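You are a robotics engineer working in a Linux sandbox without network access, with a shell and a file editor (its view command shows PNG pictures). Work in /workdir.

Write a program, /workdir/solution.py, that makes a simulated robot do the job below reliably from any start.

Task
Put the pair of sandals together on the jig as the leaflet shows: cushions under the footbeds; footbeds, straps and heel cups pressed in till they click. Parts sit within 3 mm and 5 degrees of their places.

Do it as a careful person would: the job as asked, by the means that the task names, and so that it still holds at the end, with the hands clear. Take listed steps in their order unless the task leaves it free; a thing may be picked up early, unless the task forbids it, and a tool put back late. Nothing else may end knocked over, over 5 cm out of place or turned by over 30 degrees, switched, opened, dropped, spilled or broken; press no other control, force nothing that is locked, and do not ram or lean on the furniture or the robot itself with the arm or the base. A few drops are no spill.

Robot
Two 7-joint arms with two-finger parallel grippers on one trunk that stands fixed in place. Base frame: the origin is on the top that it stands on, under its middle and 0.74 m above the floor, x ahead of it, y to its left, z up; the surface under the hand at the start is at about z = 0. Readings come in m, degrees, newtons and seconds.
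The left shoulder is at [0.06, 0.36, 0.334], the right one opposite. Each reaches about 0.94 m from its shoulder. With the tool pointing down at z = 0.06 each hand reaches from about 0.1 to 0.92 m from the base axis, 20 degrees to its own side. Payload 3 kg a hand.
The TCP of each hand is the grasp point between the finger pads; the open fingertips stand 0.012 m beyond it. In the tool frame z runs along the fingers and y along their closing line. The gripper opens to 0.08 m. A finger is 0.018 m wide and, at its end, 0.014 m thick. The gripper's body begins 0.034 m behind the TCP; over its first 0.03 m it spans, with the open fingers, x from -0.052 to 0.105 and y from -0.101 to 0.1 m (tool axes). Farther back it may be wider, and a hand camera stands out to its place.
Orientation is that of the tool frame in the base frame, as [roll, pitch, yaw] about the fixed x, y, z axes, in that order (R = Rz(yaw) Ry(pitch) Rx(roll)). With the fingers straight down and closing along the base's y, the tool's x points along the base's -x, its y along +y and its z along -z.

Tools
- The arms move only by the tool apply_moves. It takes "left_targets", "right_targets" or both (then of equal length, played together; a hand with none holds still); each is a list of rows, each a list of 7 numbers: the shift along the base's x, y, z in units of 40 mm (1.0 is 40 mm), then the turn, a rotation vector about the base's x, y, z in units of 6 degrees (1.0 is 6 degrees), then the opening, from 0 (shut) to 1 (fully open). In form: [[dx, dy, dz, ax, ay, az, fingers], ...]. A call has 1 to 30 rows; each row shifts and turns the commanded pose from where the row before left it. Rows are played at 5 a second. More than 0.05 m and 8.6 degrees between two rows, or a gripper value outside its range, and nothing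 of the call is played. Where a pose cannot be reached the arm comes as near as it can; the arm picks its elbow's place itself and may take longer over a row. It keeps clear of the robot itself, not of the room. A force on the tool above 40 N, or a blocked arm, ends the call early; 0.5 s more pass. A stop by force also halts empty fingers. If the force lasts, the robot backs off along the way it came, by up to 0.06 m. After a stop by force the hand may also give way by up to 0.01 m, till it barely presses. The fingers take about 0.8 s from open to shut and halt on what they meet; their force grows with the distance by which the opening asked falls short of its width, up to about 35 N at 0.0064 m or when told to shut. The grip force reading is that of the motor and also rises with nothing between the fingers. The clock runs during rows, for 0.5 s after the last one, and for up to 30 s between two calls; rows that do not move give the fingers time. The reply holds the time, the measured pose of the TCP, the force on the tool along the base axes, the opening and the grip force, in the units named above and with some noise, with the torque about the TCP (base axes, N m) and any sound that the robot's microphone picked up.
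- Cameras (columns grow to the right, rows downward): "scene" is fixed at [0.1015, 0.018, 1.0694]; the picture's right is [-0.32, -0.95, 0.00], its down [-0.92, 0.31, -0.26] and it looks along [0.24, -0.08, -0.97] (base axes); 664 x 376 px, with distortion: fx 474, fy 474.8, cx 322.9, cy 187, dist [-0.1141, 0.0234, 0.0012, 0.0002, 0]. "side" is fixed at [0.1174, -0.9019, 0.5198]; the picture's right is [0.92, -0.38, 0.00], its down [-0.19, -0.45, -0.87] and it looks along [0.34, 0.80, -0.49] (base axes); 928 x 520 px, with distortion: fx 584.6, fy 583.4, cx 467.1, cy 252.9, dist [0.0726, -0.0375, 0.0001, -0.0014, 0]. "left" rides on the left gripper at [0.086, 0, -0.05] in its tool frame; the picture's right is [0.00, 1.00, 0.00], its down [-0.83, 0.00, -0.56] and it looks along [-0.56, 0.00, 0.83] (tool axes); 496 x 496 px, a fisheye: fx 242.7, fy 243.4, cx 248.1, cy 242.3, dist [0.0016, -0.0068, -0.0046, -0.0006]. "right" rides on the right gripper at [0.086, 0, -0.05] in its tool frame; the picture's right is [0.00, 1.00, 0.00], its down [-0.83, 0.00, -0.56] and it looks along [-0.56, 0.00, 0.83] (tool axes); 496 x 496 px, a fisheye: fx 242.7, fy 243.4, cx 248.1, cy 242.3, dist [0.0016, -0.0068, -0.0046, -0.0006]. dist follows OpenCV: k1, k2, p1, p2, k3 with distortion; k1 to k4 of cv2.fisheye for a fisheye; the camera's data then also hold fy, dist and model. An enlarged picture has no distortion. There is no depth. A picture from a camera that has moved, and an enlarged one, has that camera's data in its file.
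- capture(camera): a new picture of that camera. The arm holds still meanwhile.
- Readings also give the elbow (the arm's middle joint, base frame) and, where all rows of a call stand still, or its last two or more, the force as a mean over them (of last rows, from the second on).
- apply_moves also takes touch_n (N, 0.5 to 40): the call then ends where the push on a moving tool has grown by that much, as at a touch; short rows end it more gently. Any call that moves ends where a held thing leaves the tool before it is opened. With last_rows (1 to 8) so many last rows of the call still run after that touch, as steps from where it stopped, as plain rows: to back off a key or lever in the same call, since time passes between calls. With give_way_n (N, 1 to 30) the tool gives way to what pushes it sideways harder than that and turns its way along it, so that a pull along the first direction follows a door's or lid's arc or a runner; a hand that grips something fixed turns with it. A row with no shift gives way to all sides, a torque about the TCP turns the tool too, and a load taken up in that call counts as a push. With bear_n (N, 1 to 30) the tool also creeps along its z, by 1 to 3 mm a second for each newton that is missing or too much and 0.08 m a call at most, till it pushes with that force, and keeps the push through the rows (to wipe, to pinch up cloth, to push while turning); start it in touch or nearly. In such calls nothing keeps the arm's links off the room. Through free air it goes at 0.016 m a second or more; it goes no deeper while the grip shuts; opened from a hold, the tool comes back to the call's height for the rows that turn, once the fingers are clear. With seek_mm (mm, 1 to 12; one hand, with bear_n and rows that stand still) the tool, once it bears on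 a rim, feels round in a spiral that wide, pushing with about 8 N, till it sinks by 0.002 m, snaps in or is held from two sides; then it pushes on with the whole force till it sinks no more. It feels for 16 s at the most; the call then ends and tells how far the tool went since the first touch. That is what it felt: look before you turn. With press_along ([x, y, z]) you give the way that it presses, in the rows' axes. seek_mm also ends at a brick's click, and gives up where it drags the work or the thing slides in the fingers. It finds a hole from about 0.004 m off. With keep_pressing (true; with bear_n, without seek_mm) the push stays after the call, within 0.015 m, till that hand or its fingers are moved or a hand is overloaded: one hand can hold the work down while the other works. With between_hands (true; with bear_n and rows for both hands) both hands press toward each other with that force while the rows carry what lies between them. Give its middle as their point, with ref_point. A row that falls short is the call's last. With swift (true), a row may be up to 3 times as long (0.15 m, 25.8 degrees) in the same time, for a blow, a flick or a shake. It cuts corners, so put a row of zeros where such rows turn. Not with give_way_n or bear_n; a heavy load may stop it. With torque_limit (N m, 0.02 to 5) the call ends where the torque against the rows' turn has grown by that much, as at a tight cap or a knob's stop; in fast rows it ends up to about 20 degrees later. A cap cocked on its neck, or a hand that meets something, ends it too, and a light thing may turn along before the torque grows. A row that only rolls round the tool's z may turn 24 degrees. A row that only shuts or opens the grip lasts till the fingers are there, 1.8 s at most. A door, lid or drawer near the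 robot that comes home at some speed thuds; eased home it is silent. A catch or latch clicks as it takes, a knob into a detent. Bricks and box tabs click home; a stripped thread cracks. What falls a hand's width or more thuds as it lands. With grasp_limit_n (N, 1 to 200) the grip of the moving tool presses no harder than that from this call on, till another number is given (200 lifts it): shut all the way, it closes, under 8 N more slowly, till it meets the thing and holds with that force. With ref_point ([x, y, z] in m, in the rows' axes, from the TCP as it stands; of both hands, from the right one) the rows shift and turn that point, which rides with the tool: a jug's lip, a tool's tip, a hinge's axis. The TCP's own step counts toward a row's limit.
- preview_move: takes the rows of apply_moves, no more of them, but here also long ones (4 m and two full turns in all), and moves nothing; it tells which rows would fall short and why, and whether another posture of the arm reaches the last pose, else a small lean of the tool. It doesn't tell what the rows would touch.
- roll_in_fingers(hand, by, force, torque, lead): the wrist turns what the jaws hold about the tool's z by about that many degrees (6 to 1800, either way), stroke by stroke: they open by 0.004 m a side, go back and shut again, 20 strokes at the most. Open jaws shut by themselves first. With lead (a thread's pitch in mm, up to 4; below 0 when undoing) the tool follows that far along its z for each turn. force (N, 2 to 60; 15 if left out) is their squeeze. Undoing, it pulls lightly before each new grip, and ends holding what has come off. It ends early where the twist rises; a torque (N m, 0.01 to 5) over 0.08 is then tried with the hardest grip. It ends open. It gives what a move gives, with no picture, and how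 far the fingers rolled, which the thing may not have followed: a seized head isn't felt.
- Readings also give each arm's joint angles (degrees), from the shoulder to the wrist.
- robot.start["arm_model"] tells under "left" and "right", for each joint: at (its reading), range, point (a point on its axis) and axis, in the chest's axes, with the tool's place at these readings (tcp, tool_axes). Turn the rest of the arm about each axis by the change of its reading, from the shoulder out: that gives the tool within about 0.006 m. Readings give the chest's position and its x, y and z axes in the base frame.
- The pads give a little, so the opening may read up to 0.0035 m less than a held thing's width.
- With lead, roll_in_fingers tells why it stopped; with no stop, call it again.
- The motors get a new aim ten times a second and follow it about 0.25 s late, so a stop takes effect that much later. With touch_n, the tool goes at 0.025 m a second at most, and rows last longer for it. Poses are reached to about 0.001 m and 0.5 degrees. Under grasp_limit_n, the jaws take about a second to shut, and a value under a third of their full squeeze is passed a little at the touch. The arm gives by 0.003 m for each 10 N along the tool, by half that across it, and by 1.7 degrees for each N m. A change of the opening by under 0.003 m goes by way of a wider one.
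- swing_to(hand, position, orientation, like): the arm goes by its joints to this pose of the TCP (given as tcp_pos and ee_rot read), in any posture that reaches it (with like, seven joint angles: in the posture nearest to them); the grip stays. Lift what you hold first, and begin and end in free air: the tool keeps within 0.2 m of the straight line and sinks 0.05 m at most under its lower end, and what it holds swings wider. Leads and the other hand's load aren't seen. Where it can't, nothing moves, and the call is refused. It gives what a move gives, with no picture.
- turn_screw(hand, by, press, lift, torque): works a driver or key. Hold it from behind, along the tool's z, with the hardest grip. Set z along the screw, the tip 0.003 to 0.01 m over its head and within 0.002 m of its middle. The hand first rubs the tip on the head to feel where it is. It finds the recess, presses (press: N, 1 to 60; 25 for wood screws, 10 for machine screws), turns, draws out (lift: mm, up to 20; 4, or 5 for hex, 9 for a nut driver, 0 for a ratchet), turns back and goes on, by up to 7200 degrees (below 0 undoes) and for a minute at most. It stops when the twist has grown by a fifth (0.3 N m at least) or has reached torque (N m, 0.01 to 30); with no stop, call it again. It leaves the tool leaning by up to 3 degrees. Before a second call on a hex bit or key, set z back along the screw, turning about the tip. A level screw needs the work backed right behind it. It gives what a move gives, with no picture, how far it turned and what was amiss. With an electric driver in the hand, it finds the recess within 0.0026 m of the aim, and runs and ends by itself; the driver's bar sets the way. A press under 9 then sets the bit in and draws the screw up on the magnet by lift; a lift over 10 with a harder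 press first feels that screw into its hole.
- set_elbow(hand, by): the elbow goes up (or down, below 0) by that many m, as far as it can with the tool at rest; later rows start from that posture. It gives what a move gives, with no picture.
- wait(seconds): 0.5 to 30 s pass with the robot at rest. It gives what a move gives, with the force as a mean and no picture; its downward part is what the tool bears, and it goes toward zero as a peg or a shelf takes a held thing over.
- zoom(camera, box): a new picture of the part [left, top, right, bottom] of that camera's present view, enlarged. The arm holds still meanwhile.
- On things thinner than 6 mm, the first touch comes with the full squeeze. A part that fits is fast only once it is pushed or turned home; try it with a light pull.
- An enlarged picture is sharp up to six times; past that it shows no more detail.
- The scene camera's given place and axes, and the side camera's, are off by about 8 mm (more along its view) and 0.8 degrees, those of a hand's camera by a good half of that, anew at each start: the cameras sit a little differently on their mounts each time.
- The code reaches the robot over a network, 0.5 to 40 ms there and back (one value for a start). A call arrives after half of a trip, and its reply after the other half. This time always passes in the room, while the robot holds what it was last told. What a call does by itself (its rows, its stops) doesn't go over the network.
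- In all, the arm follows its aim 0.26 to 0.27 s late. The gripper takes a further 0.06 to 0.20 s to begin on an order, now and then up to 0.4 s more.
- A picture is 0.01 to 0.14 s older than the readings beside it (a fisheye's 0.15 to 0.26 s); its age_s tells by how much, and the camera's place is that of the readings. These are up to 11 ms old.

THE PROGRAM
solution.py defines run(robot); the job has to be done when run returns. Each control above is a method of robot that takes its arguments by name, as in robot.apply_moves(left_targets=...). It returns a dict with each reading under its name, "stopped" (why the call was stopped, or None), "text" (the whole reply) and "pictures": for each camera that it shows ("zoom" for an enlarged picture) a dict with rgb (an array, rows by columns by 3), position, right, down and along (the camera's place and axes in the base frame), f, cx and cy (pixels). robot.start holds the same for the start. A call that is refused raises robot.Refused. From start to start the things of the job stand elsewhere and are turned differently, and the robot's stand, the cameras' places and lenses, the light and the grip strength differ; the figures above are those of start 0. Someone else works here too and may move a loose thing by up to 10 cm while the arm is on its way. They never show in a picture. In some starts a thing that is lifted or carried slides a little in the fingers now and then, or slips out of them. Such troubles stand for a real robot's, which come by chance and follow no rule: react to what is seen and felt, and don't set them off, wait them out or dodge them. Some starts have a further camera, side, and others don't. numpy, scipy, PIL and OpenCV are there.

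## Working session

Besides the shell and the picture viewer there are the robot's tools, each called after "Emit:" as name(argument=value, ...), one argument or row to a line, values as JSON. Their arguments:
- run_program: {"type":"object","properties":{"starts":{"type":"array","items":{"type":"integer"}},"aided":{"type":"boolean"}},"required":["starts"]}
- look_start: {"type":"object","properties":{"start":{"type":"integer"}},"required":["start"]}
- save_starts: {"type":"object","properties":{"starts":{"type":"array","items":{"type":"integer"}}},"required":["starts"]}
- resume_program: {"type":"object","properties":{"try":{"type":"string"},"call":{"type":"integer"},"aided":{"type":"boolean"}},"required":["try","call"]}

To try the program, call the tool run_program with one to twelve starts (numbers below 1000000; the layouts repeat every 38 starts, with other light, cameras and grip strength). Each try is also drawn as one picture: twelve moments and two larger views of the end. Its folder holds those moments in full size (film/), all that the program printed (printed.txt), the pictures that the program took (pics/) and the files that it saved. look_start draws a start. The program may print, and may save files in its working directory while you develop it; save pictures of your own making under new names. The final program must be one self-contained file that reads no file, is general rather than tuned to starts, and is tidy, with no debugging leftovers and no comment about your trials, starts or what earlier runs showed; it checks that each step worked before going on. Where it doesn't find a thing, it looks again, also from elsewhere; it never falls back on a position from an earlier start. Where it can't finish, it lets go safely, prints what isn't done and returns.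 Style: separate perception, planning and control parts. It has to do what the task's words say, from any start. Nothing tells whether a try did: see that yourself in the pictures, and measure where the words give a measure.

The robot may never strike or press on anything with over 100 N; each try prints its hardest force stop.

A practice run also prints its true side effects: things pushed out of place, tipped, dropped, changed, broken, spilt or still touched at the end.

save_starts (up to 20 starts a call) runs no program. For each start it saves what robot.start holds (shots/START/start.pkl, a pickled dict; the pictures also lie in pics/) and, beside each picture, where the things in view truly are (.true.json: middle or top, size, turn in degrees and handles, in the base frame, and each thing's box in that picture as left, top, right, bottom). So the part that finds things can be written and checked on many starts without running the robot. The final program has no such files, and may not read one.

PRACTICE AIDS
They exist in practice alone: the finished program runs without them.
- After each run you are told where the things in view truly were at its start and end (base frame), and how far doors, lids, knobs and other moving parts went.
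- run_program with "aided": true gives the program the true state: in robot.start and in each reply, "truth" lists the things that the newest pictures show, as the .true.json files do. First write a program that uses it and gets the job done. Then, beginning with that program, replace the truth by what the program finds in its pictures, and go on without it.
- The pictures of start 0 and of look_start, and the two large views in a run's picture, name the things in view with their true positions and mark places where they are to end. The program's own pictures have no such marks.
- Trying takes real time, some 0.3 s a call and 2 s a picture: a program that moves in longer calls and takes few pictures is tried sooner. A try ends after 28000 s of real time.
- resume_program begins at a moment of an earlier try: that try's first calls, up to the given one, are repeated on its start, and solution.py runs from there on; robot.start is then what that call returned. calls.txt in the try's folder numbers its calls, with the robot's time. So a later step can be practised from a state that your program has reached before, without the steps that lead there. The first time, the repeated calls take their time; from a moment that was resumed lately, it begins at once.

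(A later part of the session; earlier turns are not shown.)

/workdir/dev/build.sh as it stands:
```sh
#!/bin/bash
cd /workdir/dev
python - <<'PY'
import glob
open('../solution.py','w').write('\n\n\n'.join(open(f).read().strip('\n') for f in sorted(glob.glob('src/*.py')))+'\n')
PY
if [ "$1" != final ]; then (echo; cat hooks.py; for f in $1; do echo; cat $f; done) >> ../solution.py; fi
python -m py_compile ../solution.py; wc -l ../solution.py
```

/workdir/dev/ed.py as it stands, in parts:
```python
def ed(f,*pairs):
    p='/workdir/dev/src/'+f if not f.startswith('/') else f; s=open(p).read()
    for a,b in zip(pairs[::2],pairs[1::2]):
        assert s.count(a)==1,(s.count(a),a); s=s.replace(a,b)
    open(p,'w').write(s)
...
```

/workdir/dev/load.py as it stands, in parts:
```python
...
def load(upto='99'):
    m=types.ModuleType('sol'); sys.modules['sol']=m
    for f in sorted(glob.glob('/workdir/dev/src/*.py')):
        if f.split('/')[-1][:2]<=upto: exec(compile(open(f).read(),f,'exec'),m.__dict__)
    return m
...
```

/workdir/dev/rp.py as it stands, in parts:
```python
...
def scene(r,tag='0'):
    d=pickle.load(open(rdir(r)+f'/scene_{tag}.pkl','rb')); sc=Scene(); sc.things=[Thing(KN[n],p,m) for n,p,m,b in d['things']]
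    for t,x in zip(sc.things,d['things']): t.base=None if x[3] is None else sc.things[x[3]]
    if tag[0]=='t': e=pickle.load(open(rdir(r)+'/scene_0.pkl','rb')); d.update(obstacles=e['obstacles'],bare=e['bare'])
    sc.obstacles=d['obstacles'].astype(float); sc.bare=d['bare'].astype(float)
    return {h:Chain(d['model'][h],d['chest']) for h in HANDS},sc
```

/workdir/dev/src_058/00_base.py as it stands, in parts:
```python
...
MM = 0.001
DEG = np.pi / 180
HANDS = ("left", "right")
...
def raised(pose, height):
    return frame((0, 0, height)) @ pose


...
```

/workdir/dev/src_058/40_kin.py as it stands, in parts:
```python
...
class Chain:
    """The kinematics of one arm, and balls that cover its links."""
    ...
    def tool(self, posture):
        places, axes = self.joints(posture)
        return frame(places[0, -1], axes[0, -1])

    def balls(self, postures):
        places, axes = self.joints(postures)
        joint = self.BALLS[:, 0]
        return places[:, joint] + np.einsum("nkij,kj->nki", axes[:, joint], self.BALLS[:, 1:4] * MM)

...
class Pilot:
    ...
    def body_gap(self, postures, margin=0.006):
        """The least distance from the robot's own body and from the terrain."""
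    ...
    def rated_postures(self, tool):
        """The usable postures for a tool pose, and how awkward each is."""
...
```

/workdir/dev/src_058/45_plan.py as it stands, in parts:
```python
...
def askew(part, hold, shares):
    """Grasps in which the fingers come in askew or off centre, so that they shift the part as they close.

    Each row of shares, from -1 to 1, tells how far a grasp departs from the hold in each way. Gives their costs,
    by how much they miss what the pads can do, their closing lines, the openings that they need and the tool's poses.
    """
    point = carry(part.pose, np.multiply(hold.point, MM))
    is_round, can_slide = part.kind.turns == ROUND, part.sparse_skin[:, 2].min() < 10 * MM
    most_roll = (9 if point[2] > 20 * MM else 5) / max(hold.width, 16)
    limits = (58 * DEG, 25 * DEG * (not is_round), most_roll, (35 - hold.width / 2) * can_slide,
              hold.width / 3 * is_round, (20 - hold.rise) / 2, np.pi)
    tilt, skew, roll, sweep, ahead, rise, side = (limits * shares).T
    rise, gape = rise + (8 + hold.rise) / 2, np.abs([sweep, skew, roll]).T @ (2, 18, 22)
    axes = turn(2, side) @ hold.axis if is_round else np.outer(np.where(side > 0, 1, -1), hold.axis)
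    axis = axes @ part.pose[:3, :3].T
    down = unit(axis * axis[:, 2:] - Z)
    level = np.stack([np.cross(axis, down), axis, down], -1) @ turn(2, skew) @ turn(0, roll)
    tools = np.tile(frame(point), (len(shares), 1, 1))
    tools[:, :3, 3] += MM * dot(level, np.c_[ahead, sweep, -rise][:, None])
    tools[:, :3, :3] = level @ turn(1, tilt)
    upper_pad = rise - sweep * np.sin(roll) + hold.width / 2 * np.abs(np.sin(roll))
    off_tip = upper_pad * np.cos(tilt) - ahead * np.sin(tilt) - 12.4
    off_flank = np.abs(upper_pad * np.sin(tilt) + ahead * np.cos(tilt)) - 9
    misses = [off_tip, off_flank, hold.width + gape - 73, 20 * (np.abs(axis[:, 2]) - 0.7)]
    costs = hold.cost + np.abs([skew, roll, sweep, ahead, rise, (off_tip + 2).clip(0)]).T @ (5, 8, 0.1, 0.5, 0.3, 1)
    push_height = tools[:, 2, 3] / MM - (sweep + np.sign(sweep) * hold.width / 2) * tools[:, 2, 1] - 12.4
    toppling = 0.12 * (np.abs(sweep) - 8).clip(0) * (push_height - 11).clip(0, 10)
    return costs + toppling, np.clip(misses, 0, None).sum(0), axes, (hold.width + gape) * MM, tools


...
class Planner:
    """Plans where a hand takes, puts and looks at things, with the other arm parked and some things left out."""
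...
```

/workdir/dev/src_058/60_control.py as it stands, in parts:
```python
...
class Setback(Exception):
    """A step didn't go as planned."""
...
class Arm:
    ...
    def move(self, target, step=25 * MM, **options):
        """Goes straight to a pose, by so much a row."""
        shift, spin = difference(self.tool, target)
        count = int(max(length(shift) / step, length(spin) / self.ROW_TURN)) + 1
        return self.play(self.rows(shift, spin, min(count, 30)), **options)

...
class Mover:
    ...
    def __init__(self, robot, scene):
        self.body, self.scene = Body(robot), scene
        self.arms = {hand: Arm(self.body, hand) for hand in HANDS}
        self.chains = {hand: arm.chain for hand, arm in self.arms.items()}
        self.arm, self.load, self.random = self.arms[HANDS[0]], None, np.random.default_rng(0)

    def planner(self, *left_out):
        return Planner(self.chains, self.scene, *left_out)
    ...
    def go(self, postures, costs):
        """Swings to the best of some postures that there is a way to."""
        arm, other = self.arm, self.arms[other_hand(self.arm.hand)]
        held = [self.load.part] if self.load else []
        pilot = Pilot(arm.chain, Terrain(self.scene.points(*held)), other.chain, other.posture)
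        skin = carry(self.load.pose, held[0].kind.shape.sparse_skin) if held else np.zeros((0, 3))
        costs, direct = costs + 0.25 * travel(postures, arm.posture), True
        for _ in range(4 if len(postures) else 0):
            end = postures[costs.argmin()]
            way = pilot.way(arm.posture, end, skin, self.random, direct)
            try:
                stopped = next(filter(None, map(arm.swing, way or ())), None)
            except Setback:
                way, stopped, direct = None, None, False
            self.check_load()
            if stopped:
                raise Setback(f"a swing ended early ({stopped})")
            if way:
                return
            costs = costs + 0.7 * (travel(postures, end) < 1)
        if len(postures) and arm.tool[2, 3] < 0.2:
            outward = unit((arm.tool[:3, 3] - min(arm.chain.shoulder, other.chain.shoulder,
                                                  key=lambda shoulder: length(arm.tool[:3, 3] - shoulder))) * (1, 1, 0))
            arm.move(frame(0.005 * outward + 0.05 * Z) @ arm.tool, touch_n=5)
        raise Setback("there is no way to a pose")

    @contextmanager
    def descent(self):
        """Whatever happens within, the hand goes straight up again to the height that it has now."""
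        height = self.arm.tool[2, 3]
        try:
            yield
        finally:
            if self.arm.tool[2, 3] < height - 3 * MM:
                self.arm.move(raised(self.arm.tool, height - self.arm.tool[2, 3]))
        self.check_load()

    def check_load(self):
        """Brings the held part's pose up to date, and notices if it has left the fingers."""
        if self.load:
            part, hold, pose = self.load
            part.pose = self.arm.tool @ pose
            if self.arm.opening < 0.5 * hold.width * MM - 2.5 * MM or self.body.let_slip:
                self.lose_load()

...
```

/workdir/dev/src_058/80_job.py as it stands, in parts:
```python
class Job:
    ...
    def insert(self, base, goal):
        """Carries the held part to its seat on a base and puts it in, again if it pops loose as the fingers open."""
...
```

View /workdir/runs/058_start257/film.png

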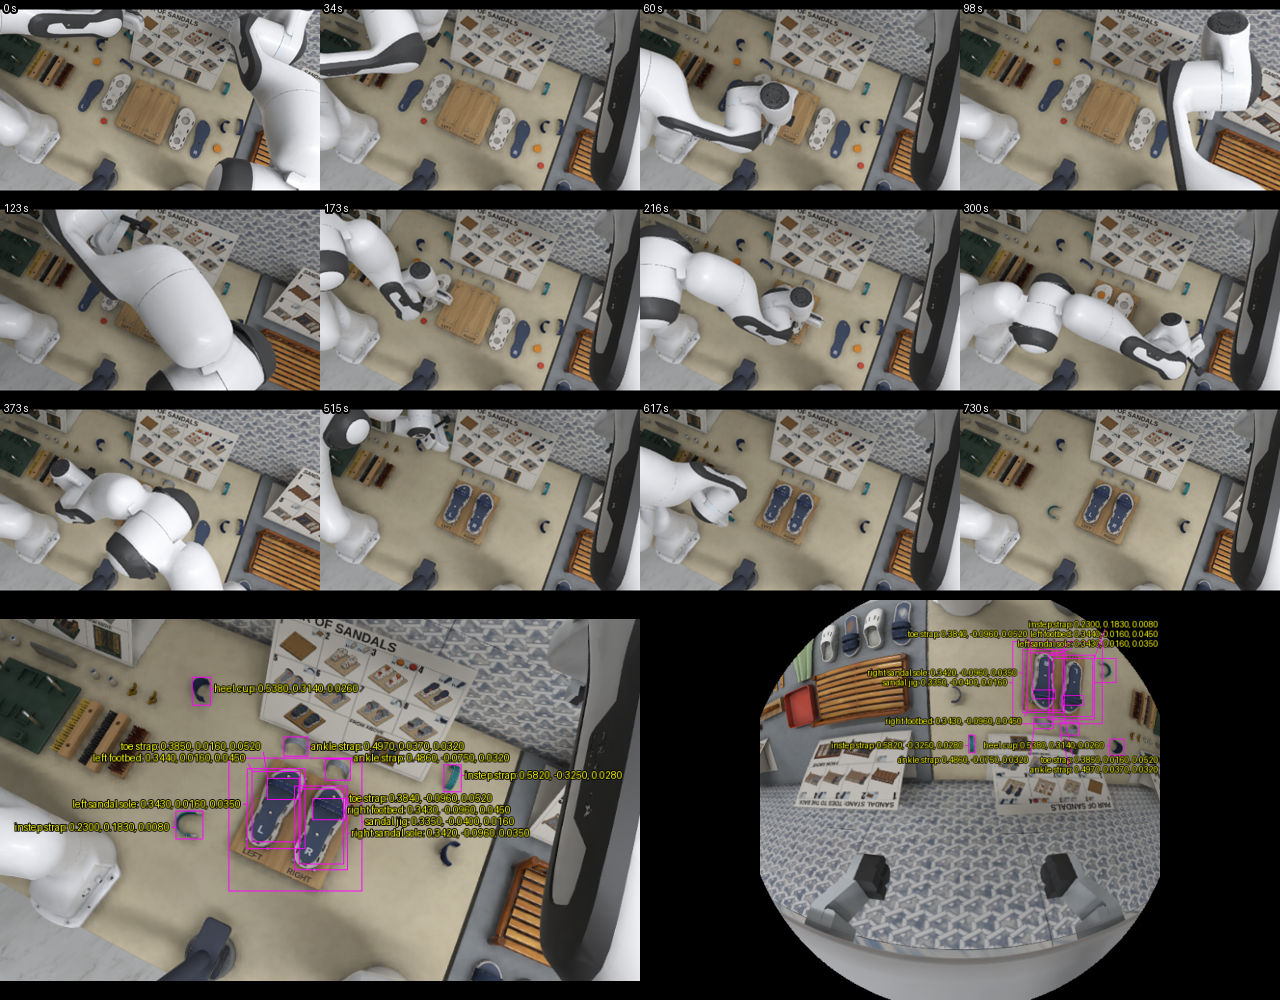

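```bash
cd /workdir; cat > dev/callpics.py <<'E'
import cv2,numpy as np,glob,json,sys
r=sys.argv[1]; lo,hi,step=map(int,sys.argv[2:5])
f=sorted(glob.glob(f'/workdir/runs/{r}/pics/*.png'),key=lambda p:int(p.split('/')[-1].split('_')[0]))
calls=[l.split() for l in open(f'/workdir/runs/{r}/calls.txt')]
pc=[c for c in calls if c[3] in('zoom','capture')]
f=[p for p in f if not p.split('/')[-1].startswith('000')]
ims=[]
for p,c in [(p,c) for p,c in zip(f,pc) if lo<=int(c[0])<=hi][::step]:
    j=json.load(open(p[:-4]+'.json'))
    print(c[0],c[1],p.split('/')[-1],np.round(j['position'],3),np.round(j['along'],2),np.round(j['right'],2))
    im=cv2.resize(cv2.imread(p),(330,330),interpolation=cv2.INTER_AREA); cv2.putText(im,c[0]+' '+c[1],(5,20),0,.6,(0,255,255),2); ims.append(im)
ims+= [ims[0]*0]*(-len(ims)%4)
cv2.imwrite('/tmp/c.png',np.vstack([np.hstack(ims[i:i+4]) for i in range(0,len(ims),4)]))
E
python dev/callpics.py 058_start257 455 496 1; sed -n '/def measure_load/,/def sits/p' dev/src/70_scout.py
```

```text
455 483.1 499_zoom.png [ 0.47  -0.097  0.136] [-0.56  0.01 -0.83] [ 0.   -1.   -0.01]
456 483.2 500_zoom.png [ 0.47  -0.097  0.136] [-0.56  0.01 -0.83] [ 0.   -1.   -0.01]
469 509.2 514_zoom.png [0.65  0.199 0.264] [ 0.19 -0.22 -0.96] [-0.74 -0.67  0.  ]
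470 509.2 515_left.png [0.65  0.199 0.264] [ 0.19 -0.22 -0.96] [-0.74 -0.67  0.  ]
473 516.0 519_zoom.png [0.65  0.198 0.144] [ 0.19 -0.21 -0.96] [-0.74 -0.67 -0.  ]
482 526.2 528_zoom.png [0.648 0.198 0.262] [ 0.19 -0.21 -0.96] [-0.74 -0.67 -0.  ]
483 527.7 529_zoom.png [0.648 0.198 0.262] [ 0.19 -0.21 -0.96] [-0.74 -0.67 -0.  ]
489 549.4 538_zoom.png [0.196 0.268 0.102] [ 0.4  -0.62 -0.68] [ 0.82  0.57 -0.03]
492 563.9 541_zoom.png [0.195 0.272 0.103] [ 0.38 -0.63 -0.68] [ 0.84  0.54 -0.03]
495 578.0 545_zoom.png [0.194 0.273 0.103] [ 0.37 -0.63 -0.68] [ 0.85  0.53 -0.02]
    def measure_load(self):
        """Measures how the held part sits in the fingers, nearly as before unless it has clearly slid or swung.

        Tells whether it could be made out.
        """
        mover = self.mover
        mover.body.rest()
        mover.check_load()
        part, hold, _ = mover.load
        view, others = mover.arm.view(part), self.scene.others(part)
        pivot = frame(carry(part.pose, np.multiply(hold.point, MM)), view.tool[:3, :3])
        match = align([view], part, others, play(0.4, 0.3, 0.4, 0.4, 1.5, 1), MM, pivot)
        for down, swing, reach in [(0, 0, 3), (0, 0, 8), (5, 0, 3), *product((0, 5), range(-48, 49, 6), [5])]:
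            if match.edges < (0.6 if reach == 5 else 0.8):
                start = raised(pivot @ frame(rotation=turn(1, swing * DEG)) @ inverse(pivot) @ part.pose, -down * MM)
                slid = align([view], Thing(part.kind, start), others, play(3, 0.5, 3, 1, 7, 2), reach * MM, pivot)
                if slid.edges > match.edges + 0.07 and slid.sight > match.sight / 2 and slid.colour > 0.25:
                    match = slid
        if match.edges > 0.42:
            part.pose = match.pose
            mover.load = mover.load._replace(pose=inverse(view.tool) @ match.pose)
        elif mover.arm.opening < 1.5 * MM:
            mover.lose_load()
        return match.edges > 0.42

    def inspect(self, part, base):
        """Looks from two sides whether a part sits in its seat on a base."""
        views = []
        for _ in range(2):
            self.go_to_outlook(part.middle, 0.2 + part.kind.shape.radius)
            views.append(self.mover.arm.view(part))
        self.track(base, play(2, 2, 0.5, 0, 0, 1.5), 3 * MM)
        return self.sits(part, seat_on(base, part.kind), views)

    def sits(self, part, seat, views):
```

View /tmp/c.png

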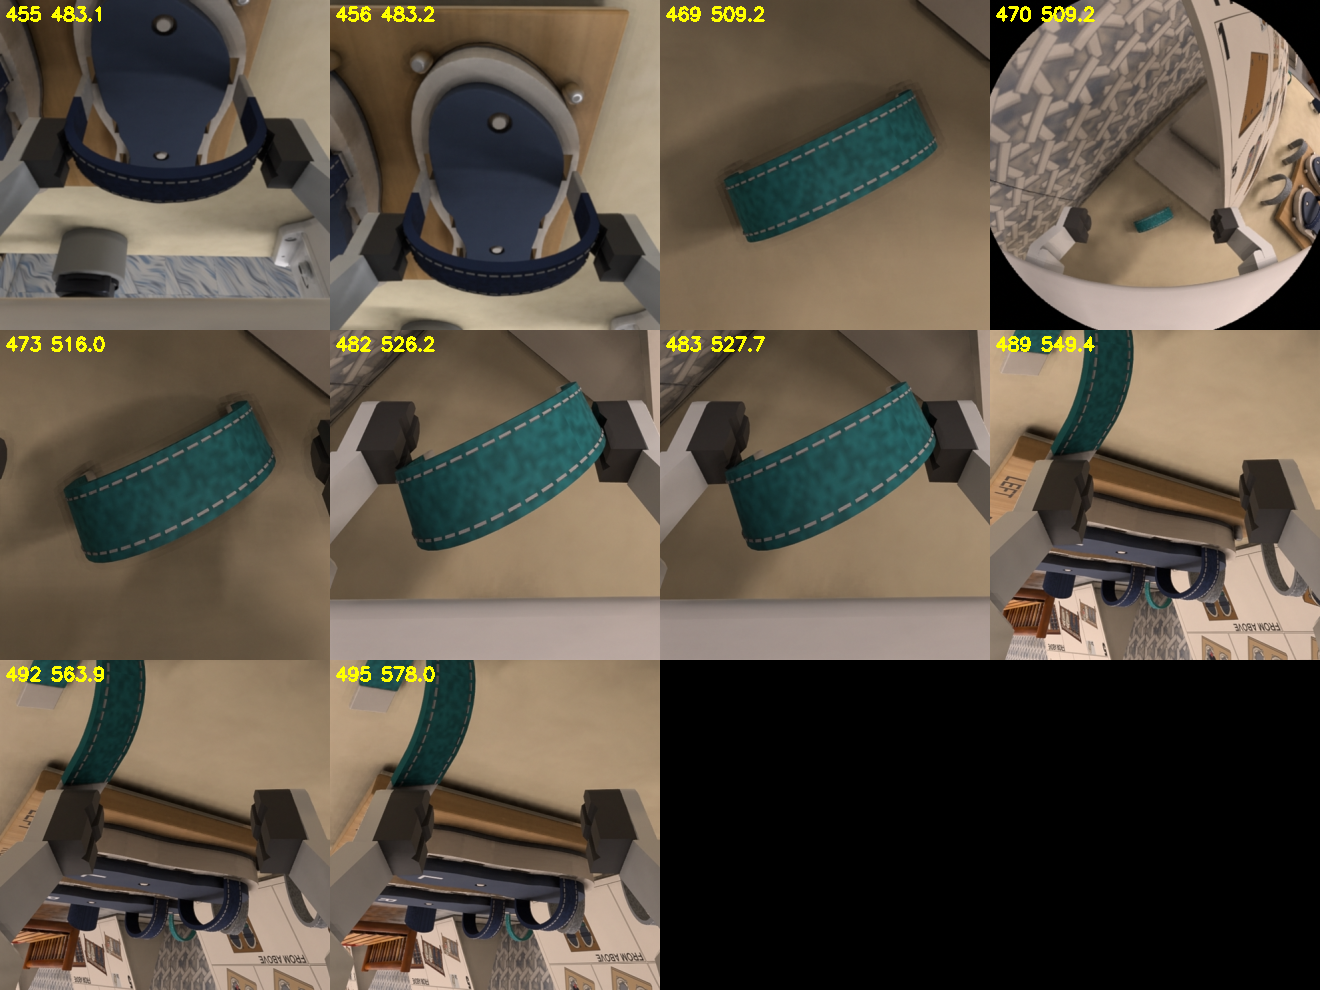

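```bash
cd /workdir; cat > solution.py <<'E'
import numpy as np, cv2
def run(robot):
    s=robot.start
    print(s['text'])
    for c in ('scene','side','left'):
        try:
            r=robot.capture(camera=c); cv2.imwrite(f'my_{c}.png',r['pictures'][c]['rgb'][...,::-1])
        except Exception as e: print(e)
E
sed -n '/^class Body/,/^class Arm/p' dev/src/60_control.py
```

```text
class Body:
    """The robot, its latest readings, the sounds that it has heard and whether it has felt a held thing go."""

    def __init__(self, robot):
        self.robot, self.readings, self.sounds = robot, robot.start, []
        self.rested, self.let_slip = True, False

    def ask(self, control, **arguments):
        try:
            reply = getattr(self.robot, control)(**arguments)
        except self.robot.Refused as refusal:
            raise Setback(f"the robot refused a call ({refusal})") from refusal
        self.sounds += [line for line in reply["text"].splitlines() if line.startswith("heard")]
        return reply

    def call(self, control, **arguments):
        """Runs a control that gives readings, and tells why it was stopped, if it was."""
        self.readings = self.ask(control, **arguments)
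        self.rested = control == "wait"
        self.let_slip |= "left the tool" in (self.readings["stopped"] or "")
        return self.readings["stopped"]

    def rest(self):
        """Lets the arms come to rest, so that a picture agrees with the readings although it is a little older."""
        if not self.rested:
            self.call("wait", seconds=0.5)

    @property
    def latched(self):
        """How many parts have been heard to click in and not to come loose again."""
        return sum(line.count("snap") - line.count("pop") for line in self.sounds)


class Arm:
```

Emit:
resume_program(
  try="058_start257",
  call=487,
)

```text
start 257: the program ran to its end; ended at 549 s after 3 calls; force stops 0; side effects: none; picture: runs/059_start257/film.png
truly, at the start (base frame, m): sandal jig middle [0.335, -0.04, 0.016], turned -90.0 degrees; left sandal sole middle [0.357, 0.134, 0.014], turned -2.0 degrees; heel cushion middle [0.212, 0.123, 0.005], turned 123.0 degrees; ball cushion middle [0.458, 0.293, 0.005], turned -20.0 degrees; right sandal sole middle [0.324, -0.21, 0.014], turned -1.0 degrees; heel cushion middle [0.247, -0.427, 0.005], turned -12.0 degrees; ball cushion middle [0.309, -0.387, 0.005], turned 13.0 degrees; left footbed middle [0.294, 0.239, 0.004], turned -3.0 degrees; toe strap middle [0.5, 0.15, 0.022], turned -12.0 degrees; instep strap middle [0.637, 0.208, 0.028], turned 157.0 degrees; ankle strap middle [0.497, 0.037, 0.032], turned 12.0 degrees; heel cup middle [0.538, 0.314, 0.026], turned -76.0 degrees; right footbed middle [0.316, -0.301, 0.004], turned 2.0 degrees; toe strap middle [0.437, -0.444, 0.022], turned -76.0 degrees; instep strap middle [0.582, -0.325, 0.028], turned 95.0 degrees; ankle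 strap middle [0.486, -0.075, 0.032], turned -1.0 degrees
truly, at the end (base frame, m): sandal jig middle [0.335, -0.04, 0.016], turned -90.0 degrees; left sandal sole middle [0.343, 0.016, 0.035], turned 0.0 degrees; right sandal sole middle [0.342, -0.096, 0.035], turned 0.0 degrees; left footbed middle [0.344, 0.016, 0.045], turned 0.0 degrees; toe strap middle [0.385, 0.016, 0.052], turned 0.0 degrees; instep strap middle [0.219, 0.194, 0.008], turned -160.0 degrees; ankle strap middle [0.497, 0.037, 0.032], turned 12.0 degrees; heel cup middle [0.538, 0.314, 0.026], turned -76.0 degrees; right footbed middle [0.343, -0.096, 0.045], turned 0.0 degrees; toe strap middle [0.384, -0.096, 0.052], turned -180.0 degrees; instep strap middle [0.582, -0.325, 0.028], turned 95.0 degrees; ankle strap middle [0.486, -0.075, 0.032], turned -1.0 degrees; heel cup middle [0.411, -0.378, 0.026], turned -93.0 degrees; sole brush middle [0.325, 0.394, 0.018], turned -90.0 degrees; stiff side brush middle [0.325, 0.469, 0.013], turned 90.0 degrees; wing nut middle [0.473, 0.42, 0.01], turned 0.0 degrees
time: 549.0
left_tcp_pos: [0.2411, 0.1988, 0.0663]
left_ee_rot: [179.3, 11.4, 120.0]
left_wrist_force: [-0.4, -0.2, 0.4]
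left_wrist_torque: [0.01, 0.03, -0.05]
left_opening: 0.0002
left_grasp_force: 22.6
left_joint angles: [64.6, 3.9, -8.3, 165.3, 136.7, 0.9, -140.3]
left_elbow: [0.114, 0.2711, 0.6421]
right_tcp_pos: [0.4391, -0.3602, 0.6276]
right_ee_rot: [-179.8, -0.2, -179.9]
right_wrist_force: [0.2, 0.0, -1.3]
right_wrist_torque: [0.0, 0.0, 0.0]
right_opening: 0.08
right_grasp_force: 0.0
right_joint angles: [-0.2, -24.8, 0.2, 99.8, -0.1, 105.2, -0.1]
right_elbow: [0.0044, -0.3603, 0.6549]
chest position: [-0.0001, 0.0, 0.3339]
chest axes: [[1.0, 0.0, 0.0], [0.0, 1.0, 0.0], [0.0, 0.0, 1.0]]
stopped (left hand): the held thing left the tool; the commanded pose is now the measured one
```

View /workdir/runs/058_start257/film/10_617s.png

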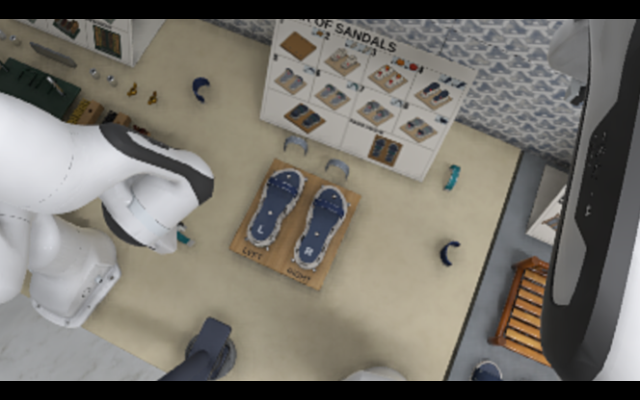

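```bash
cd /workdir/dev; ./build.sh final; ls ../runs/059_start257; python - <<'E'
import sys; sys.path.insert(0,'/workdir/dev')
from t_plan import *
import os
ims=[cv2.imread(f'/workdir/runs/059_start257/my_{c}.png') for c in ('scene','side') if os.path.exists(f'/workdir/runs/059_start257/my_{c}.png')]
cv2.imwrite('/tmp/c.png',np.hstack([cv2.resize(i,None,fx=440/i.shape[0],fy=440/i.shape[0]) for i in ims]))
ch,sc=scene('043_start67'); P=Planner(ch,sc); p=P.pilots['left']; c=ch['left']
q=np.radians([64.6, 3.9, -8.3, 165.3, 136.7, 0.9, -140.3])*c.signs
print(c.limits/DEG,c.signs,c.tool(q)[:3,3],p.body_gap(q[None]))
b=c.balls(q)[0]; print(np.c_[Chain.BALLS[:,0],b,Chain.RADII].round(3))
ps,cs=p.rated_postures(c.tool(q)); print(np.c_[ps*c.signs/DEG,cs,p.body_gap(ps)/MM].round(1)[::4])
import re
Q=[]
for f in glob.glob('/workdir/runs/0[45]*/dev.txt'):
    for l in open(f):
        if l[12:17]=='swing':
            m=re.findall(r'\[([^\]]*)\]',l)[-1].split()
            if len(m)==7: Q.append([float(x) for x in m]+['force on' in l])
Q=np.array(Q); print(len(Q),Q[:,7].sum(),(Q[:,3]>160).sum(),(np.abs(Q[:,4])>90).sum(),(Q[:,5]<8).sum()); print(Q[(Q[:,7]>0)|((np.abs(Q[:,4])>80)&(Q[:,3]>140))])
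E
```

```text
2397 ../solution.py
calls.txt
film
film.png
my_left.png
my_scene.png
my_side.png
pics
printed.txt
solution.py
[[-164.  164.]
 [ -99.   99.]
 [-164.  164.]
 [   6.  174.]
 [-164.  164.]
 [ -33.  179.]
 [-119.  209.]] [-1.  1. -1.  1. -1.  1. -1.] [0.241 0.198 0.066] [0.053]
[[ 1.     0.13   0.393  0.334  0.065]
 [ 1.    -0.009  0.327  0.334  0.065]
 [ 1.     0.06   0.36   0.334  0.062]
 [ 1.     0.063  0.353  0.444  0.06 ]
 [ 1.     0.066  0.347  0.543  0.06 ]
 [ 3.     0.157  0.3    0.644  0.062]
 [ 3.     0.073  0.244  0.643  0.062]
 [ 3.     0.17   0.191  0.571  0.06 ]
 [ 3.     0.18   0.178  0.482  0.058]
 [ 4.     0.118  0.174  0.37   0.035]
 [ 4.     0.265  0.15   0.39   0.035]
 [ 4.     0.13   0.158  0.272  0.052]
 [ 4.     0.276  0.135  0.292  0.052]
 [ 5.     0.203  0.147  0.282  0.05 ]
 [ 6.     0.215  0.238  0.301  0.052]
 [ 6.     0.221  0.229  0.248  0.046]
 [ 6.     0.227  0.219  0.194  0.046]
 [ 6.     0.174  0.188  0.191  0.027]
 [ 6.     0.291  0.242  0.136  0.04 ]
 [ 6.     0.176  0.176  0.134  0.04 ]
 [ 6.     0.24   0.199  0.135  0.042]
 [ 6.     0.191  0.283  0.112  0.024]
 [ 6.     0.27   0.218  0.081  0.014]
 [ 6.     0.209  0.183  0.081  0.014]]
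[[  59.5    4.    -3.7  165.   137.9    0.6 -142.     1.6   59.8]
 [  90.2    4.1  -31.9  166.6  131.8    2.3 -133.     2.3   21.3]
 [  39.9    4.6   13.4  163.6  144.1   -0.6 -151.     4.6   66.6]
 [  26.2    5.5   23.7  162.   152.4   -1.7 -163.     4.8   66.6]
 [ -17.9    8.7   41.6  163.  -147.1   -1.1  110.     6.    16.7]
 [ -13.3    8.5   38.7  162.2 -151.3   -1.6  116.     6.4   21.6]
 [ 159.6   -8.9 -136.8  163.4 -145.    -0.8  107.     7.    14.2]
 [-161.4   -6.3 -152.3  160.8  160.7   -2.4 -175.     7.1   61.8]]
6547 0.0 816 202 209
[[  12.   -3.  -11. ...   10.   48.    0.]
 [  14.    8.  -25. ...    6.   62.    0.]
 [   9.  -14.  -22. ...   23.   36.    0.]
 ...
 [  29.   -9.  -88. ...  -24. -121.    0.]
 [  66.  -16.  -74. ...  -30. -158.    0.]
 [  38.   -7.  -55. ...  -20. -156.    0.]]
```

View /tmp/c.png

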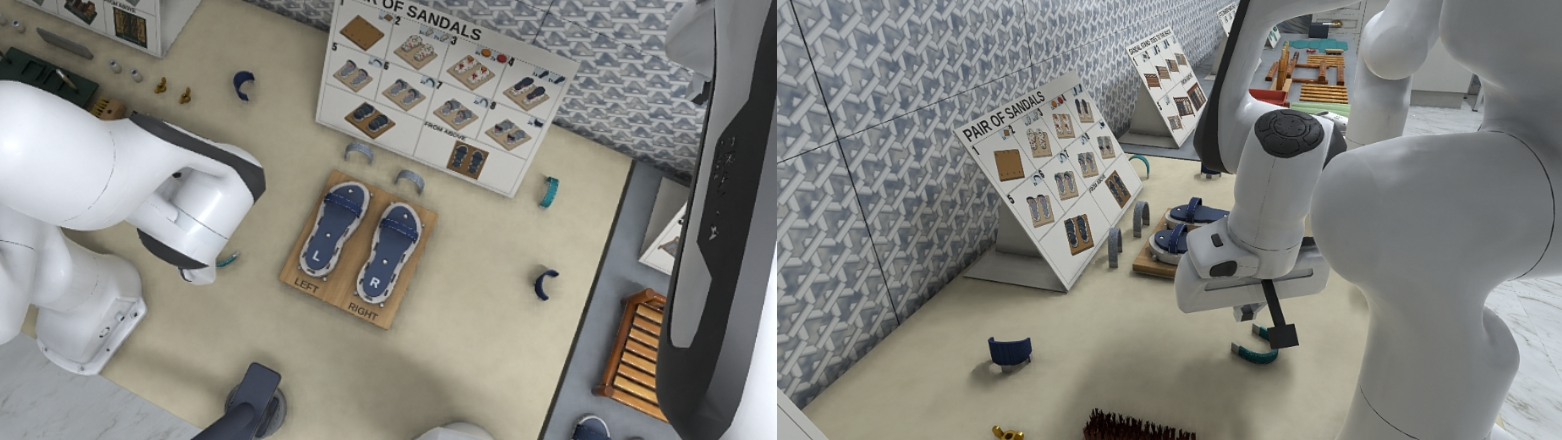

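```bash
cd /workdir; cp solution.py /tmp/sol_keep.py; cp runs/059_start257/solution.py solution.py; python dev/callpics.py 058_start273 200 300 2 | head -30; sed -n '/def find_lost/,/def measure_load/p' dev/src/70_scout.py; sed -n '/def search_near/,/def find_lost/p' dev/src/70_scout.py | head -70
```

```text
202 228.1 231_left.png [ 0.276 -0.322  0.118] [ 0.56  0.03 -0.83] [-0.06  1.    0.  ]
206 231.1 236_left.png [ 0.234 -0.197  0.141] [ 0.56 -0.   -0.83] [0. 1. 0.]
210 234.1 240_left.png [ 0.234 -0.196  0.109] [ 0.56 -0.   -0.83] [0. 1. 0.]
222 244.9 253_zoom.png [ 0.234 -0.196  0.141] [ 0.56 -0.   -0.83] [0. 1. 0.]
230 258.7 262_right.png [0.241 0.2   0.073] [-0.77  0.44 -0.47] [-0.5  -0.87 -0.  ]
239 270.2 272_right.png [0.19  0.287 0.296] [ 0.11 -0.11 -0.99] [ 0.71  0.71 -0.  ]
241 270.6 274_zoom.png [0.19  0.287 0.296] [ 0.11 -0.11 -0.99] [ 0.71  0.71 -0.  ]
243 270.8 276_zoom.png [0.19  0.287 0.296] [ 0.11 -0.11 -0.99] [ 0.71  0.71 -0.  ]
249 280.5 282_zoom.png [0.299 0.307 0.188] [ 0.4   0.4  -0.83] [-0.71  0.71 -0.  ]
256 295.1 290_zoom.png [0.084 0.249 0.203] [ 0.   -0.16 -0.99] [ 1. -0.  0.]
262 306.3 297_zoom.png [0.284 0.12  0.236] [-0.4   0.4  -0.83] [-0.71 -0.71 -0.  ]
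264 306.5 299_zoom.png [0.284 0.12  0.236] [-0.4   0.4  -0.83] [-0.71 -0.71 -0.  ]
269 311.9 304_zoom.png [0.265 0.38  0.188] [-0.   -0.56 -0.83] [ 1. -0. -0.]
275 323.0 311_zoom.png [0.383 0.298 0.165] [-0.56  0.   -0.83] [-0. -1.  0.]
283 339.7 320_zoom.png [0.121 0.28  0.204] [ 0.16 -0.   -0.99] [-0.  1. -0.]
291 351.1 328_right.png [0.154 0.066 0.237] [ 0.    0.56 -0.83] [-1. -0. -0.]
293 351.4 330_zoom.png [0.154 0.066 0.237] [ 0.    0.56 -0.83] [-1. -0. -0.]
295 351.6 332_zoom.png [0.154 0.066 0.237] [ 0.    0.56 -0.83] [-1. -0. -0.]
    def find_lost(self):
        """Searches around the places where parts were lost, from one side after the other."""
        for part in self.scene.lost[:]:
            self.scene.lost.remove(part)
            for _ in range(3):
                if self.scene.lacking(part.kind):
                    with suppress(Setback):
                        self.search_near(part.middle * (1, 1, 0), [part.kind])

    def find_again(self, base):
        """Measures the jig or a sole on it anew, and searches for the jig if that isn't where it was."""
        jig = self.scene.all_of(JIG)[0]
        for _ in range(4):
            self.go_to_outlook(jig.middle, 0.33)
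            if self.track(base):
                return
            before, search = jig.pose, Search(self.mover.arm.view(jig, 0.1), JIG, jig.middle, (0.24, 0.24))
            for match in sorted(search.matches([], play(8, 8, 0, 0, 0, 8)), key=lambda match: -match.edges)[:3]:
                self.scene.move(jig, match.pose)
                if self.track(base):
                    return
            self.scene.move(jig, before)
        raise Impasse(f"the {base.kind.name} is no longer in its place")

    def measure_load(self):
    def search_near(self, point, kinds):
        """Looks around a point for missing parts, however they lie and on whatever."""
        self.go_to_outlook(point, 0.3)
        view, finds = self.mover.arm.view(), []
        self.glance(view, point)
        for kind in kinds:
            for place in strays(view, kind, self.scene, point):
                stances = attitudes(kind, place[2])
                closer = self.mover.arm.view(Thing(kind, frame(place * (1, 1, 0)) @ stances[0]), kind.shape.radius)
                search = Search(closer, kind, place, [min(0.08, 2 * kind.shape.radius)] * 2)
                finds += [Thing(kind, pose, score) for score, pose in search.proposals(stances, 1) if score > 0.5]
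        for guess in sorted(finds, key=lambda thing: -thing.merit)[:len(kinds) + 1]:
            if self.scene.lacking(guess.kind):
                self.study(guess)

    def study(self, guess):
        """Looks at what may be a part from three sides, and takes it in if it is one."""
        kind, others, views = guess.kind, self.scene.things, []
        for _ in range(3):
            self.go_to_outlook(guess.middle, 0.18 + kind.shape.radius)
            views.append(self.mover.arm.view(guess, 30 * MM))
        matches = [match for match in free_matches(views, kind, guess.middle, others) if merit(match, 0.6)
                   and self.is_possible(part := Thing(kind, match.pose)) and stands_out(views, part, others)]
        if matches:
            best = max(matches, key=lambda match: merit(match) + 0.02 * match.pose[2, 2])
            if kind.turns == ROUND and best.pose[2, 2] < 0:
                best = best._replace(pose=best.pose @ frame(2 * kind.shape.middle, DOWN))
            for rest in rests(kind):
                tipped = np.cross(best.pose[:3, :3] @ rest[2, :3], Z)
                if best.pose[2, :3] @ rest[2, :3] > np.cos(13 * DEG):
                    middle = frame(carry(best.pose, kind.shape.middle))
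                    level = Thing(kind, middle @ nudge([0, 0, 0, *tipped]) @ inverse(middle) @ best.pose)
                    match = align(views, level, others, play(2, 2, 2, 0, 0, 3), 2 * MM)
                    best = match if match.edges > best.edges - 0.03 else best
            self.admit(Thing(kind, best.pose, merit(best)))

    def is_possible(self, part):
        """Whether a part could lie so: on something, and neither in the table nor in a known thing."""
        core = carry(part.pose, part.kind.shape.core)
        within = [thing.kind.shape.contains(carry(inverse(thing.pose), core)) for thing in self.scene.things]
        hovering = Terrain(self.scene.points()).headroom(part.skin, 12 * MM).min()
        return np.any(within, axis=0).mean() < 0.3 and part.skin[:, 2].min() > -4 * MM and hovering < 25 * MM

    def track(self, thing, loose=play(4, 4, 0.5, 0, 0, 6), reach=5 * MM):
        """Measures a thing anew in an enlarged picture; tells whether it was seen there."""
        match = align([self.mover.arm.view(thing)], thing, self.scene.others(thing), loose, reach)
        if match.edges < 0.42:
            return False
        self.scene.move(thing, match.pose)
        return True

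    def glance(self, view, point):
        """Checks that the loose parts near a point still lie where they did, and looks for those that don't."""
        for part in self.scene.loose(*KINDS):
            if length(part.middle - point) < 0.25:
                match = align([view], part, self.scene.others(part), play(3, 3, 0, 0, 0, 4), 3 * MM)
                if match.sight > 0.6 and match.edges < 0.35 and not self.track(part):
                    self.scene.lose(part)
                    self.discover(view, [part.kind], part.middle, (0.28, 0.28))

    def find_lost(self):
```

Emit:
resume_program(
  try="058_start257",
  call=486,
)

```text
start 257: the program ran to its end; ended at 547 s after 3 calls; force stops 0; side effects: sp instep left is still touched; picture: runs/060_start257/film.png
truly, at the start (base frame, m): sandal jig middle [0.335, -0.04, 0.016], turned -90.0 degrees; left sandal sole middle [0.357, 0.134, 0.014], turned -2.0 degrees; heel cushion middle [0.212, 0.123, 0.005], turned 123.0 degrees; ball cushion middle [0.458, 0.293, 0.005], turned -20.0 degrees; right sandal sole middle [0.324, -0.21, 0.014], turned -1.0 degrees; heel cushion middle [0.247, -0.427, 0.005], turned -12.0 degrees; ball cushion middle [0.309, -0.387, 0.005], turned 13.0 degrees; left footbed middle [0.294, 0.239, 0.004], turned -3.0 degrees; toe strap middle [0.5, 0.15, 0.022], turned -12.0 degrees; instep strap middle [0.637, 0.208, 0.028], turned 157.0 degrees; ankle strap middle [0.497, 0.037, 0.032], turned 12.0 degrees; heel cup middle [0.538, 0.314, 0.026], turned -76.0 degrees; right footbed middle [0.316, -0.301, 0.004], turned 2.0 degrees; toe strap middle [0.437, -0.444, 0.022], turned -76.0 degrees; instep strap middle [0.582, -0.325, 0.028],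 turned 95.0 degrees; ankle strap middle [0.486, -0.075, 0.032], turned -1.0 degrees
truly, at the end (base frame, m): sandal jig middle [0.335, -0.04, 0.016], turned -90.0 degrees; left sandal sole middle [0.343, 0.016, 0.035], turned 0.0 degrees; right sandal sole middle [0.342, -0.096, 0.035], turned 0.0 degrees; left footbed middle [0.344, 0.016, 0.045], turned 0.0 degrees; toe strap middle [0.385, 0.016, 0.052], turned 0.0 degrees; instep strap middle [0.331, 0.157, 0.101], turned 49.0 degrees; ankle strap middle [0.497, 0.037, 0.032], turned 12.0 degrees; heel cup middle [0.538, 0.314, 0.026], turned -76.0 degrees; right footbed middle [0.343, -0.096, 0.045], turned 0.0 degrees; toe strap middle [0.384, -0.096, 0.052], turned -180.0 degrees; instep strap middle [0.582, -0.325, 0.028], turned 95.0 degrees; ankle strap middle [0.486, -0.075, 0.032], turned -1.0 degrees; heel cup middle [0.411, -0.378, 0.026], turned -93.0 degrees; sole brush middle [0.325, 0.394, 0.018], turned -90.0 degrees; wing nut middle [0.473, 0.42, 0.01], turned 0.0 degrees; stiff side brush middle [0.325, 0.469, 0.013], turned 90.0 degrees
time: 546.5
left_tcp_pos: [0.3338, 0.1564, 0.0996]
left_ee_rot: [-162.1, 17.0, 170.2]
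left_wrist_force: [-0.4, -0.2, 0.3]
left_wrist_torque: [0.01, 0.03, -0.05]
left_opening: 0.0563
left_grasp_force: 40.7
left_joint angles: [35.0, 1.6, 10.1, 158.3, 127.9, 6.1, -94.4]
left_elbow: [0.124, 0.2961, 0.6461]
right_tcp_pos: [0.4391, -0.3602, 0.6275]
right_ee_rot: [-179.8, -0.2, -179.9]
right_wrist_force: [0.2, 0.0, -1.3]
right_wrist_torque: [0.0, 0.0, 0.0]
right_opening: 0.08
right_grasp_force: 0.0
right_joint angles: [-0.2, -24.8, 0.2, 99.8, -0.1, 105.2, -0.1]
right_elbow: [0.0044, -0.3603, 0.6549]
chest position: [-0.0001, 0.0, 0.3339]
chest axes: [[1.0, 0.0, 0.0], [0.0, 1.0, 0.0], [0.0, 0.0, 1.0]]
```

View /tmp/c.png

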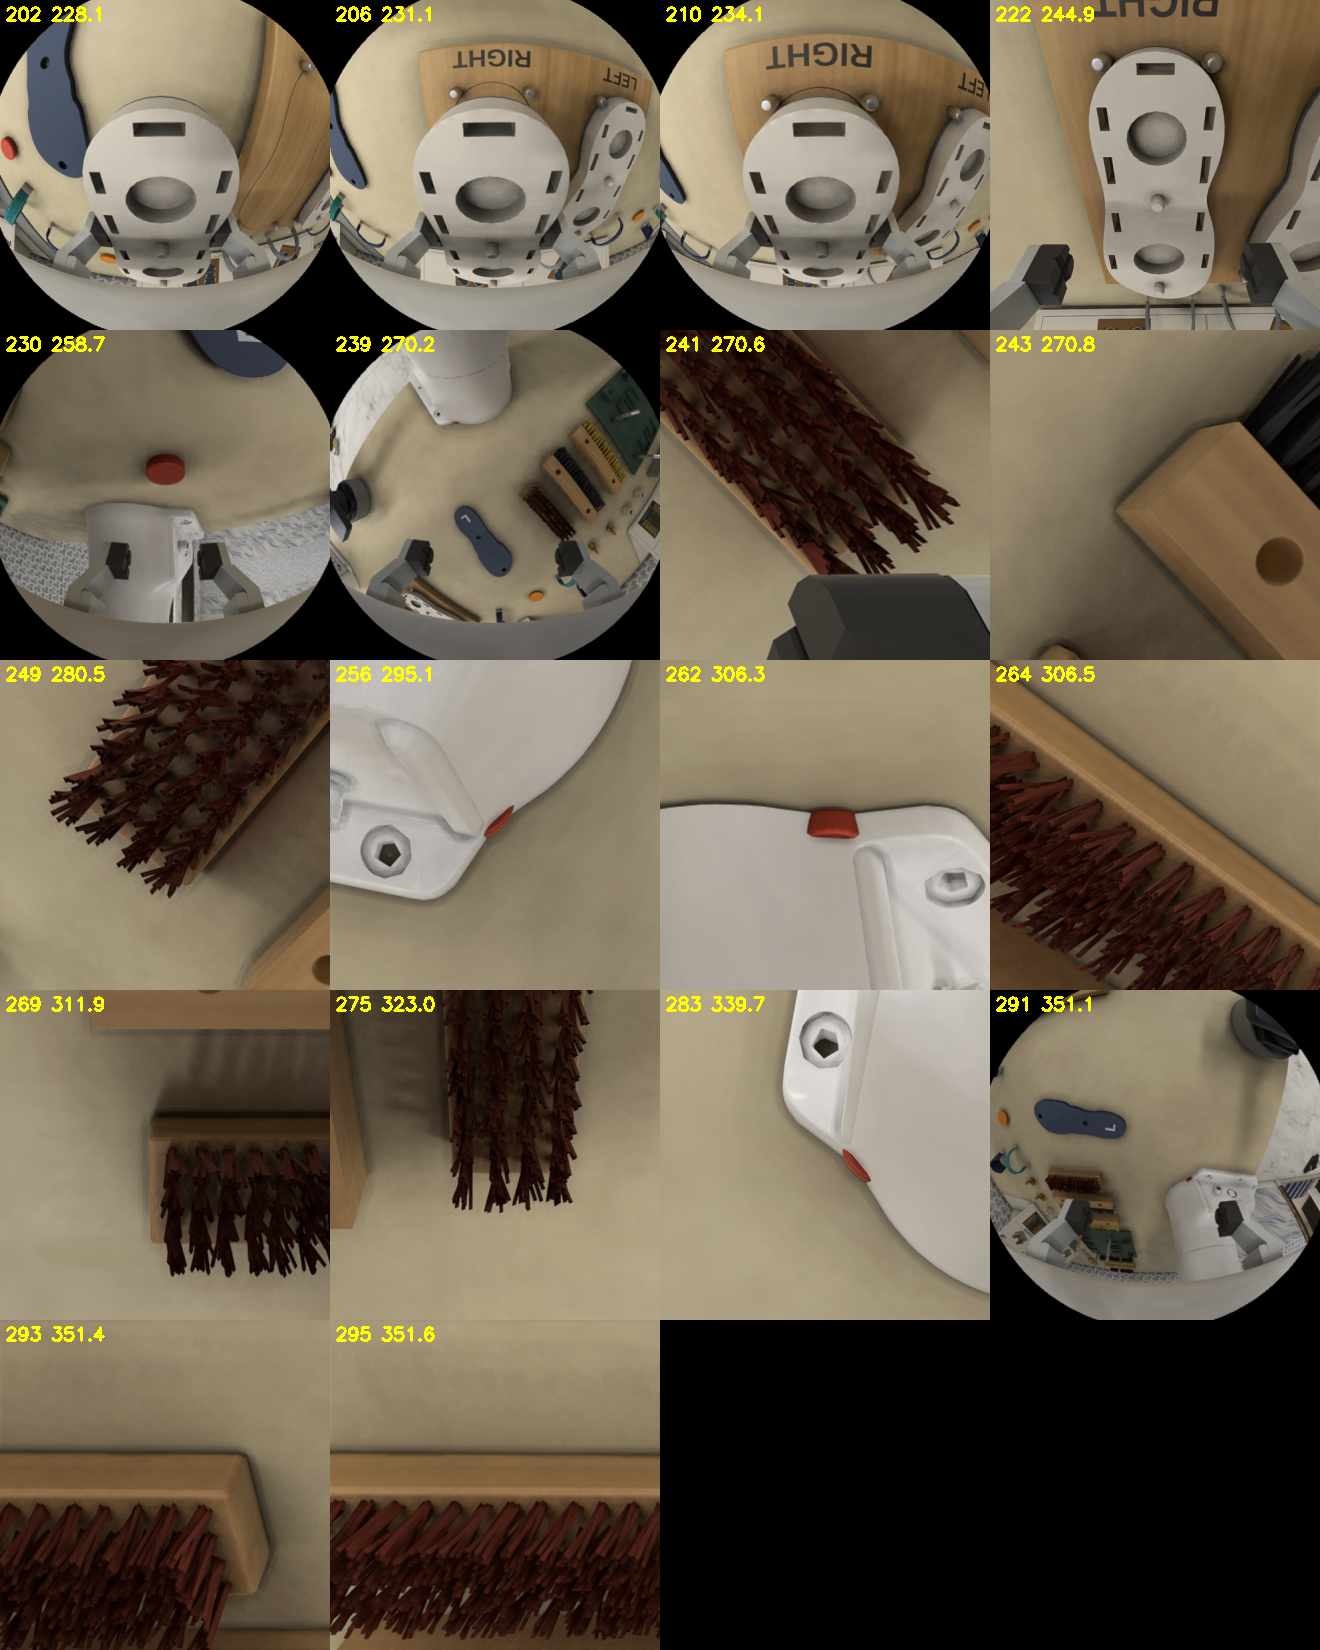

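```bash
cd /workdir; sed -n 223,240p runs/058_start273/calls.txt | tr '\n' ';'; echo; python dev/callpics.py 058_start273 226 238 1; cd dev; python - <<'E'
from ed import *
ed('45_plan.py',
'''    most_roll = (9 if point[2] > 20 * MM else 5) / max(hold.width, 16)
    limits = (58 * DEG, 25 * DEG * (not is_round), most_roll, (35 - hold.width / 2) * can_slide,
''','''    most_skew, most_roll = min(25 * DEG, 10 / hold.width), (9 if point[2] > 20 * MM else 5) / max(hold.width, 16)
    limits = (58 * DEG, most_skew * (not is_round), most_roll, (35 - hold.width / 2) * can_slide,
''')
ed('60_control.py',
'''        self.arm, self.load, self.random = self.arms[HANDS[0]], None, np.random.default_rng(0)
''','''        self.arm, self.load, self.random = self.arms[HANDS[0]], None, np.random.default_rng(0)
        self.halts = 0
''',
'''            self.check_load()
            if stopped:
                raise Setback(f"a swing ended early ({stopped})")
            if way:
                return
''','''            if stopped:
                self.back_off()
                raise (Setback if self.halts < 3 else Impasse)("a swing was stopped on its way")
            self.check_load()
            if way:
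                self.halts = 0
                return
''',
'''    @contextmanager
    def descent(self):
''','''    def back_off(self):
        """Rises slowly from where a swing was stopped; fingers that the stop has left apart and empty shut meanwhile."""
        self.halts += 1
        self.arm.move(raised(self.arm.tool, 0.04), touch_n=8)
        self.check_load()

    @contextmanager
    def descent(self):
''')
E
./build.sh final; awk 'length>120' ../solution.py; grep -n "^class Impasse" -B4 -A3 ../solution.py; cat t_c.py
```

```text
223 249.4 s swing_to;224 252.2 s swing_to;225 254.5 s swing_to;226 255.7 s swing_to;227 257.6 s apply_moves;228 258.6 s wait;229 258.6 s zoom;230 258.7 s capture;231 260.5 s apply_moves;232 261.5 s wait;233 261.5 s zoom;234 262.4 s apply_moves;235 263.7 s apply_moves;236 265.5 s swing_to;237 269.2 s swing_to;238 270.2 s wait;239 270.2 s capture;240 270.5 s zoom;
229 258.6 261_zoom.png [0.241 0.2   0.073] [-0.77  0.44 -0.47] [-0.5  -0.87 -0.  ]
230 258.7 262_right.png [0.241 0.2   0.073] [-0.77  0.44 -0.47] [-0.5  -0.87 -0.  ]
233 261.5 265_zoom.png [0.24  0.201 0.044] [-0.77  0.44 -0.47] [-0.5  -0.87  0.01]
2406 ../solution.py
        """Rises slowly from where a swing was stopped; fingers that the stop has left apart and empty shut meanwhile."""
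1599-class Setback(Exception):
1600-    """A step didn't go as planned."""
1601-
1602-
1603:class Impasse(Setback):
1604-    """Nothing is left to try."""
1605-
1606-
from t_plan import *
import sys
for r in sys.argv[1:]:
    ch,sc=scene(r); t0=time.time()
    for kind,side in STEPS[:8]:
        base=sc.base_for(kind,side); p=max(sc.loose(kind),key=lambda p:p.middle[1]); p.pose=seat_on(base,kind); p.base=base
    k=STRAPS[0]; part=max(sc.loose(k),key=lambda p:p.middle[0])
    P=Planner(ch,sc,part); G=P.awkward_grasps(part)
    from collections import Counter
    t=P.relay_by(G,part,())
    d='NONE'
    if t:
        rel=inverse(t.pick.tool)@part.pose; d=f'{desc(t)} pt in tool {(carry(rel,np.multiply(t.hold.point,MM))/MM).round(0)} axis {(rel[:3,:3]@t.hold.axis).round(2)} hold {np.round(t.hold.point)} w{t.hold.width} roll {np.arcsin(t.pick.tool[2,1])/DEG:.0f}'
    print(r,len(G),d,round(time.time()-t0),flush=True)
```

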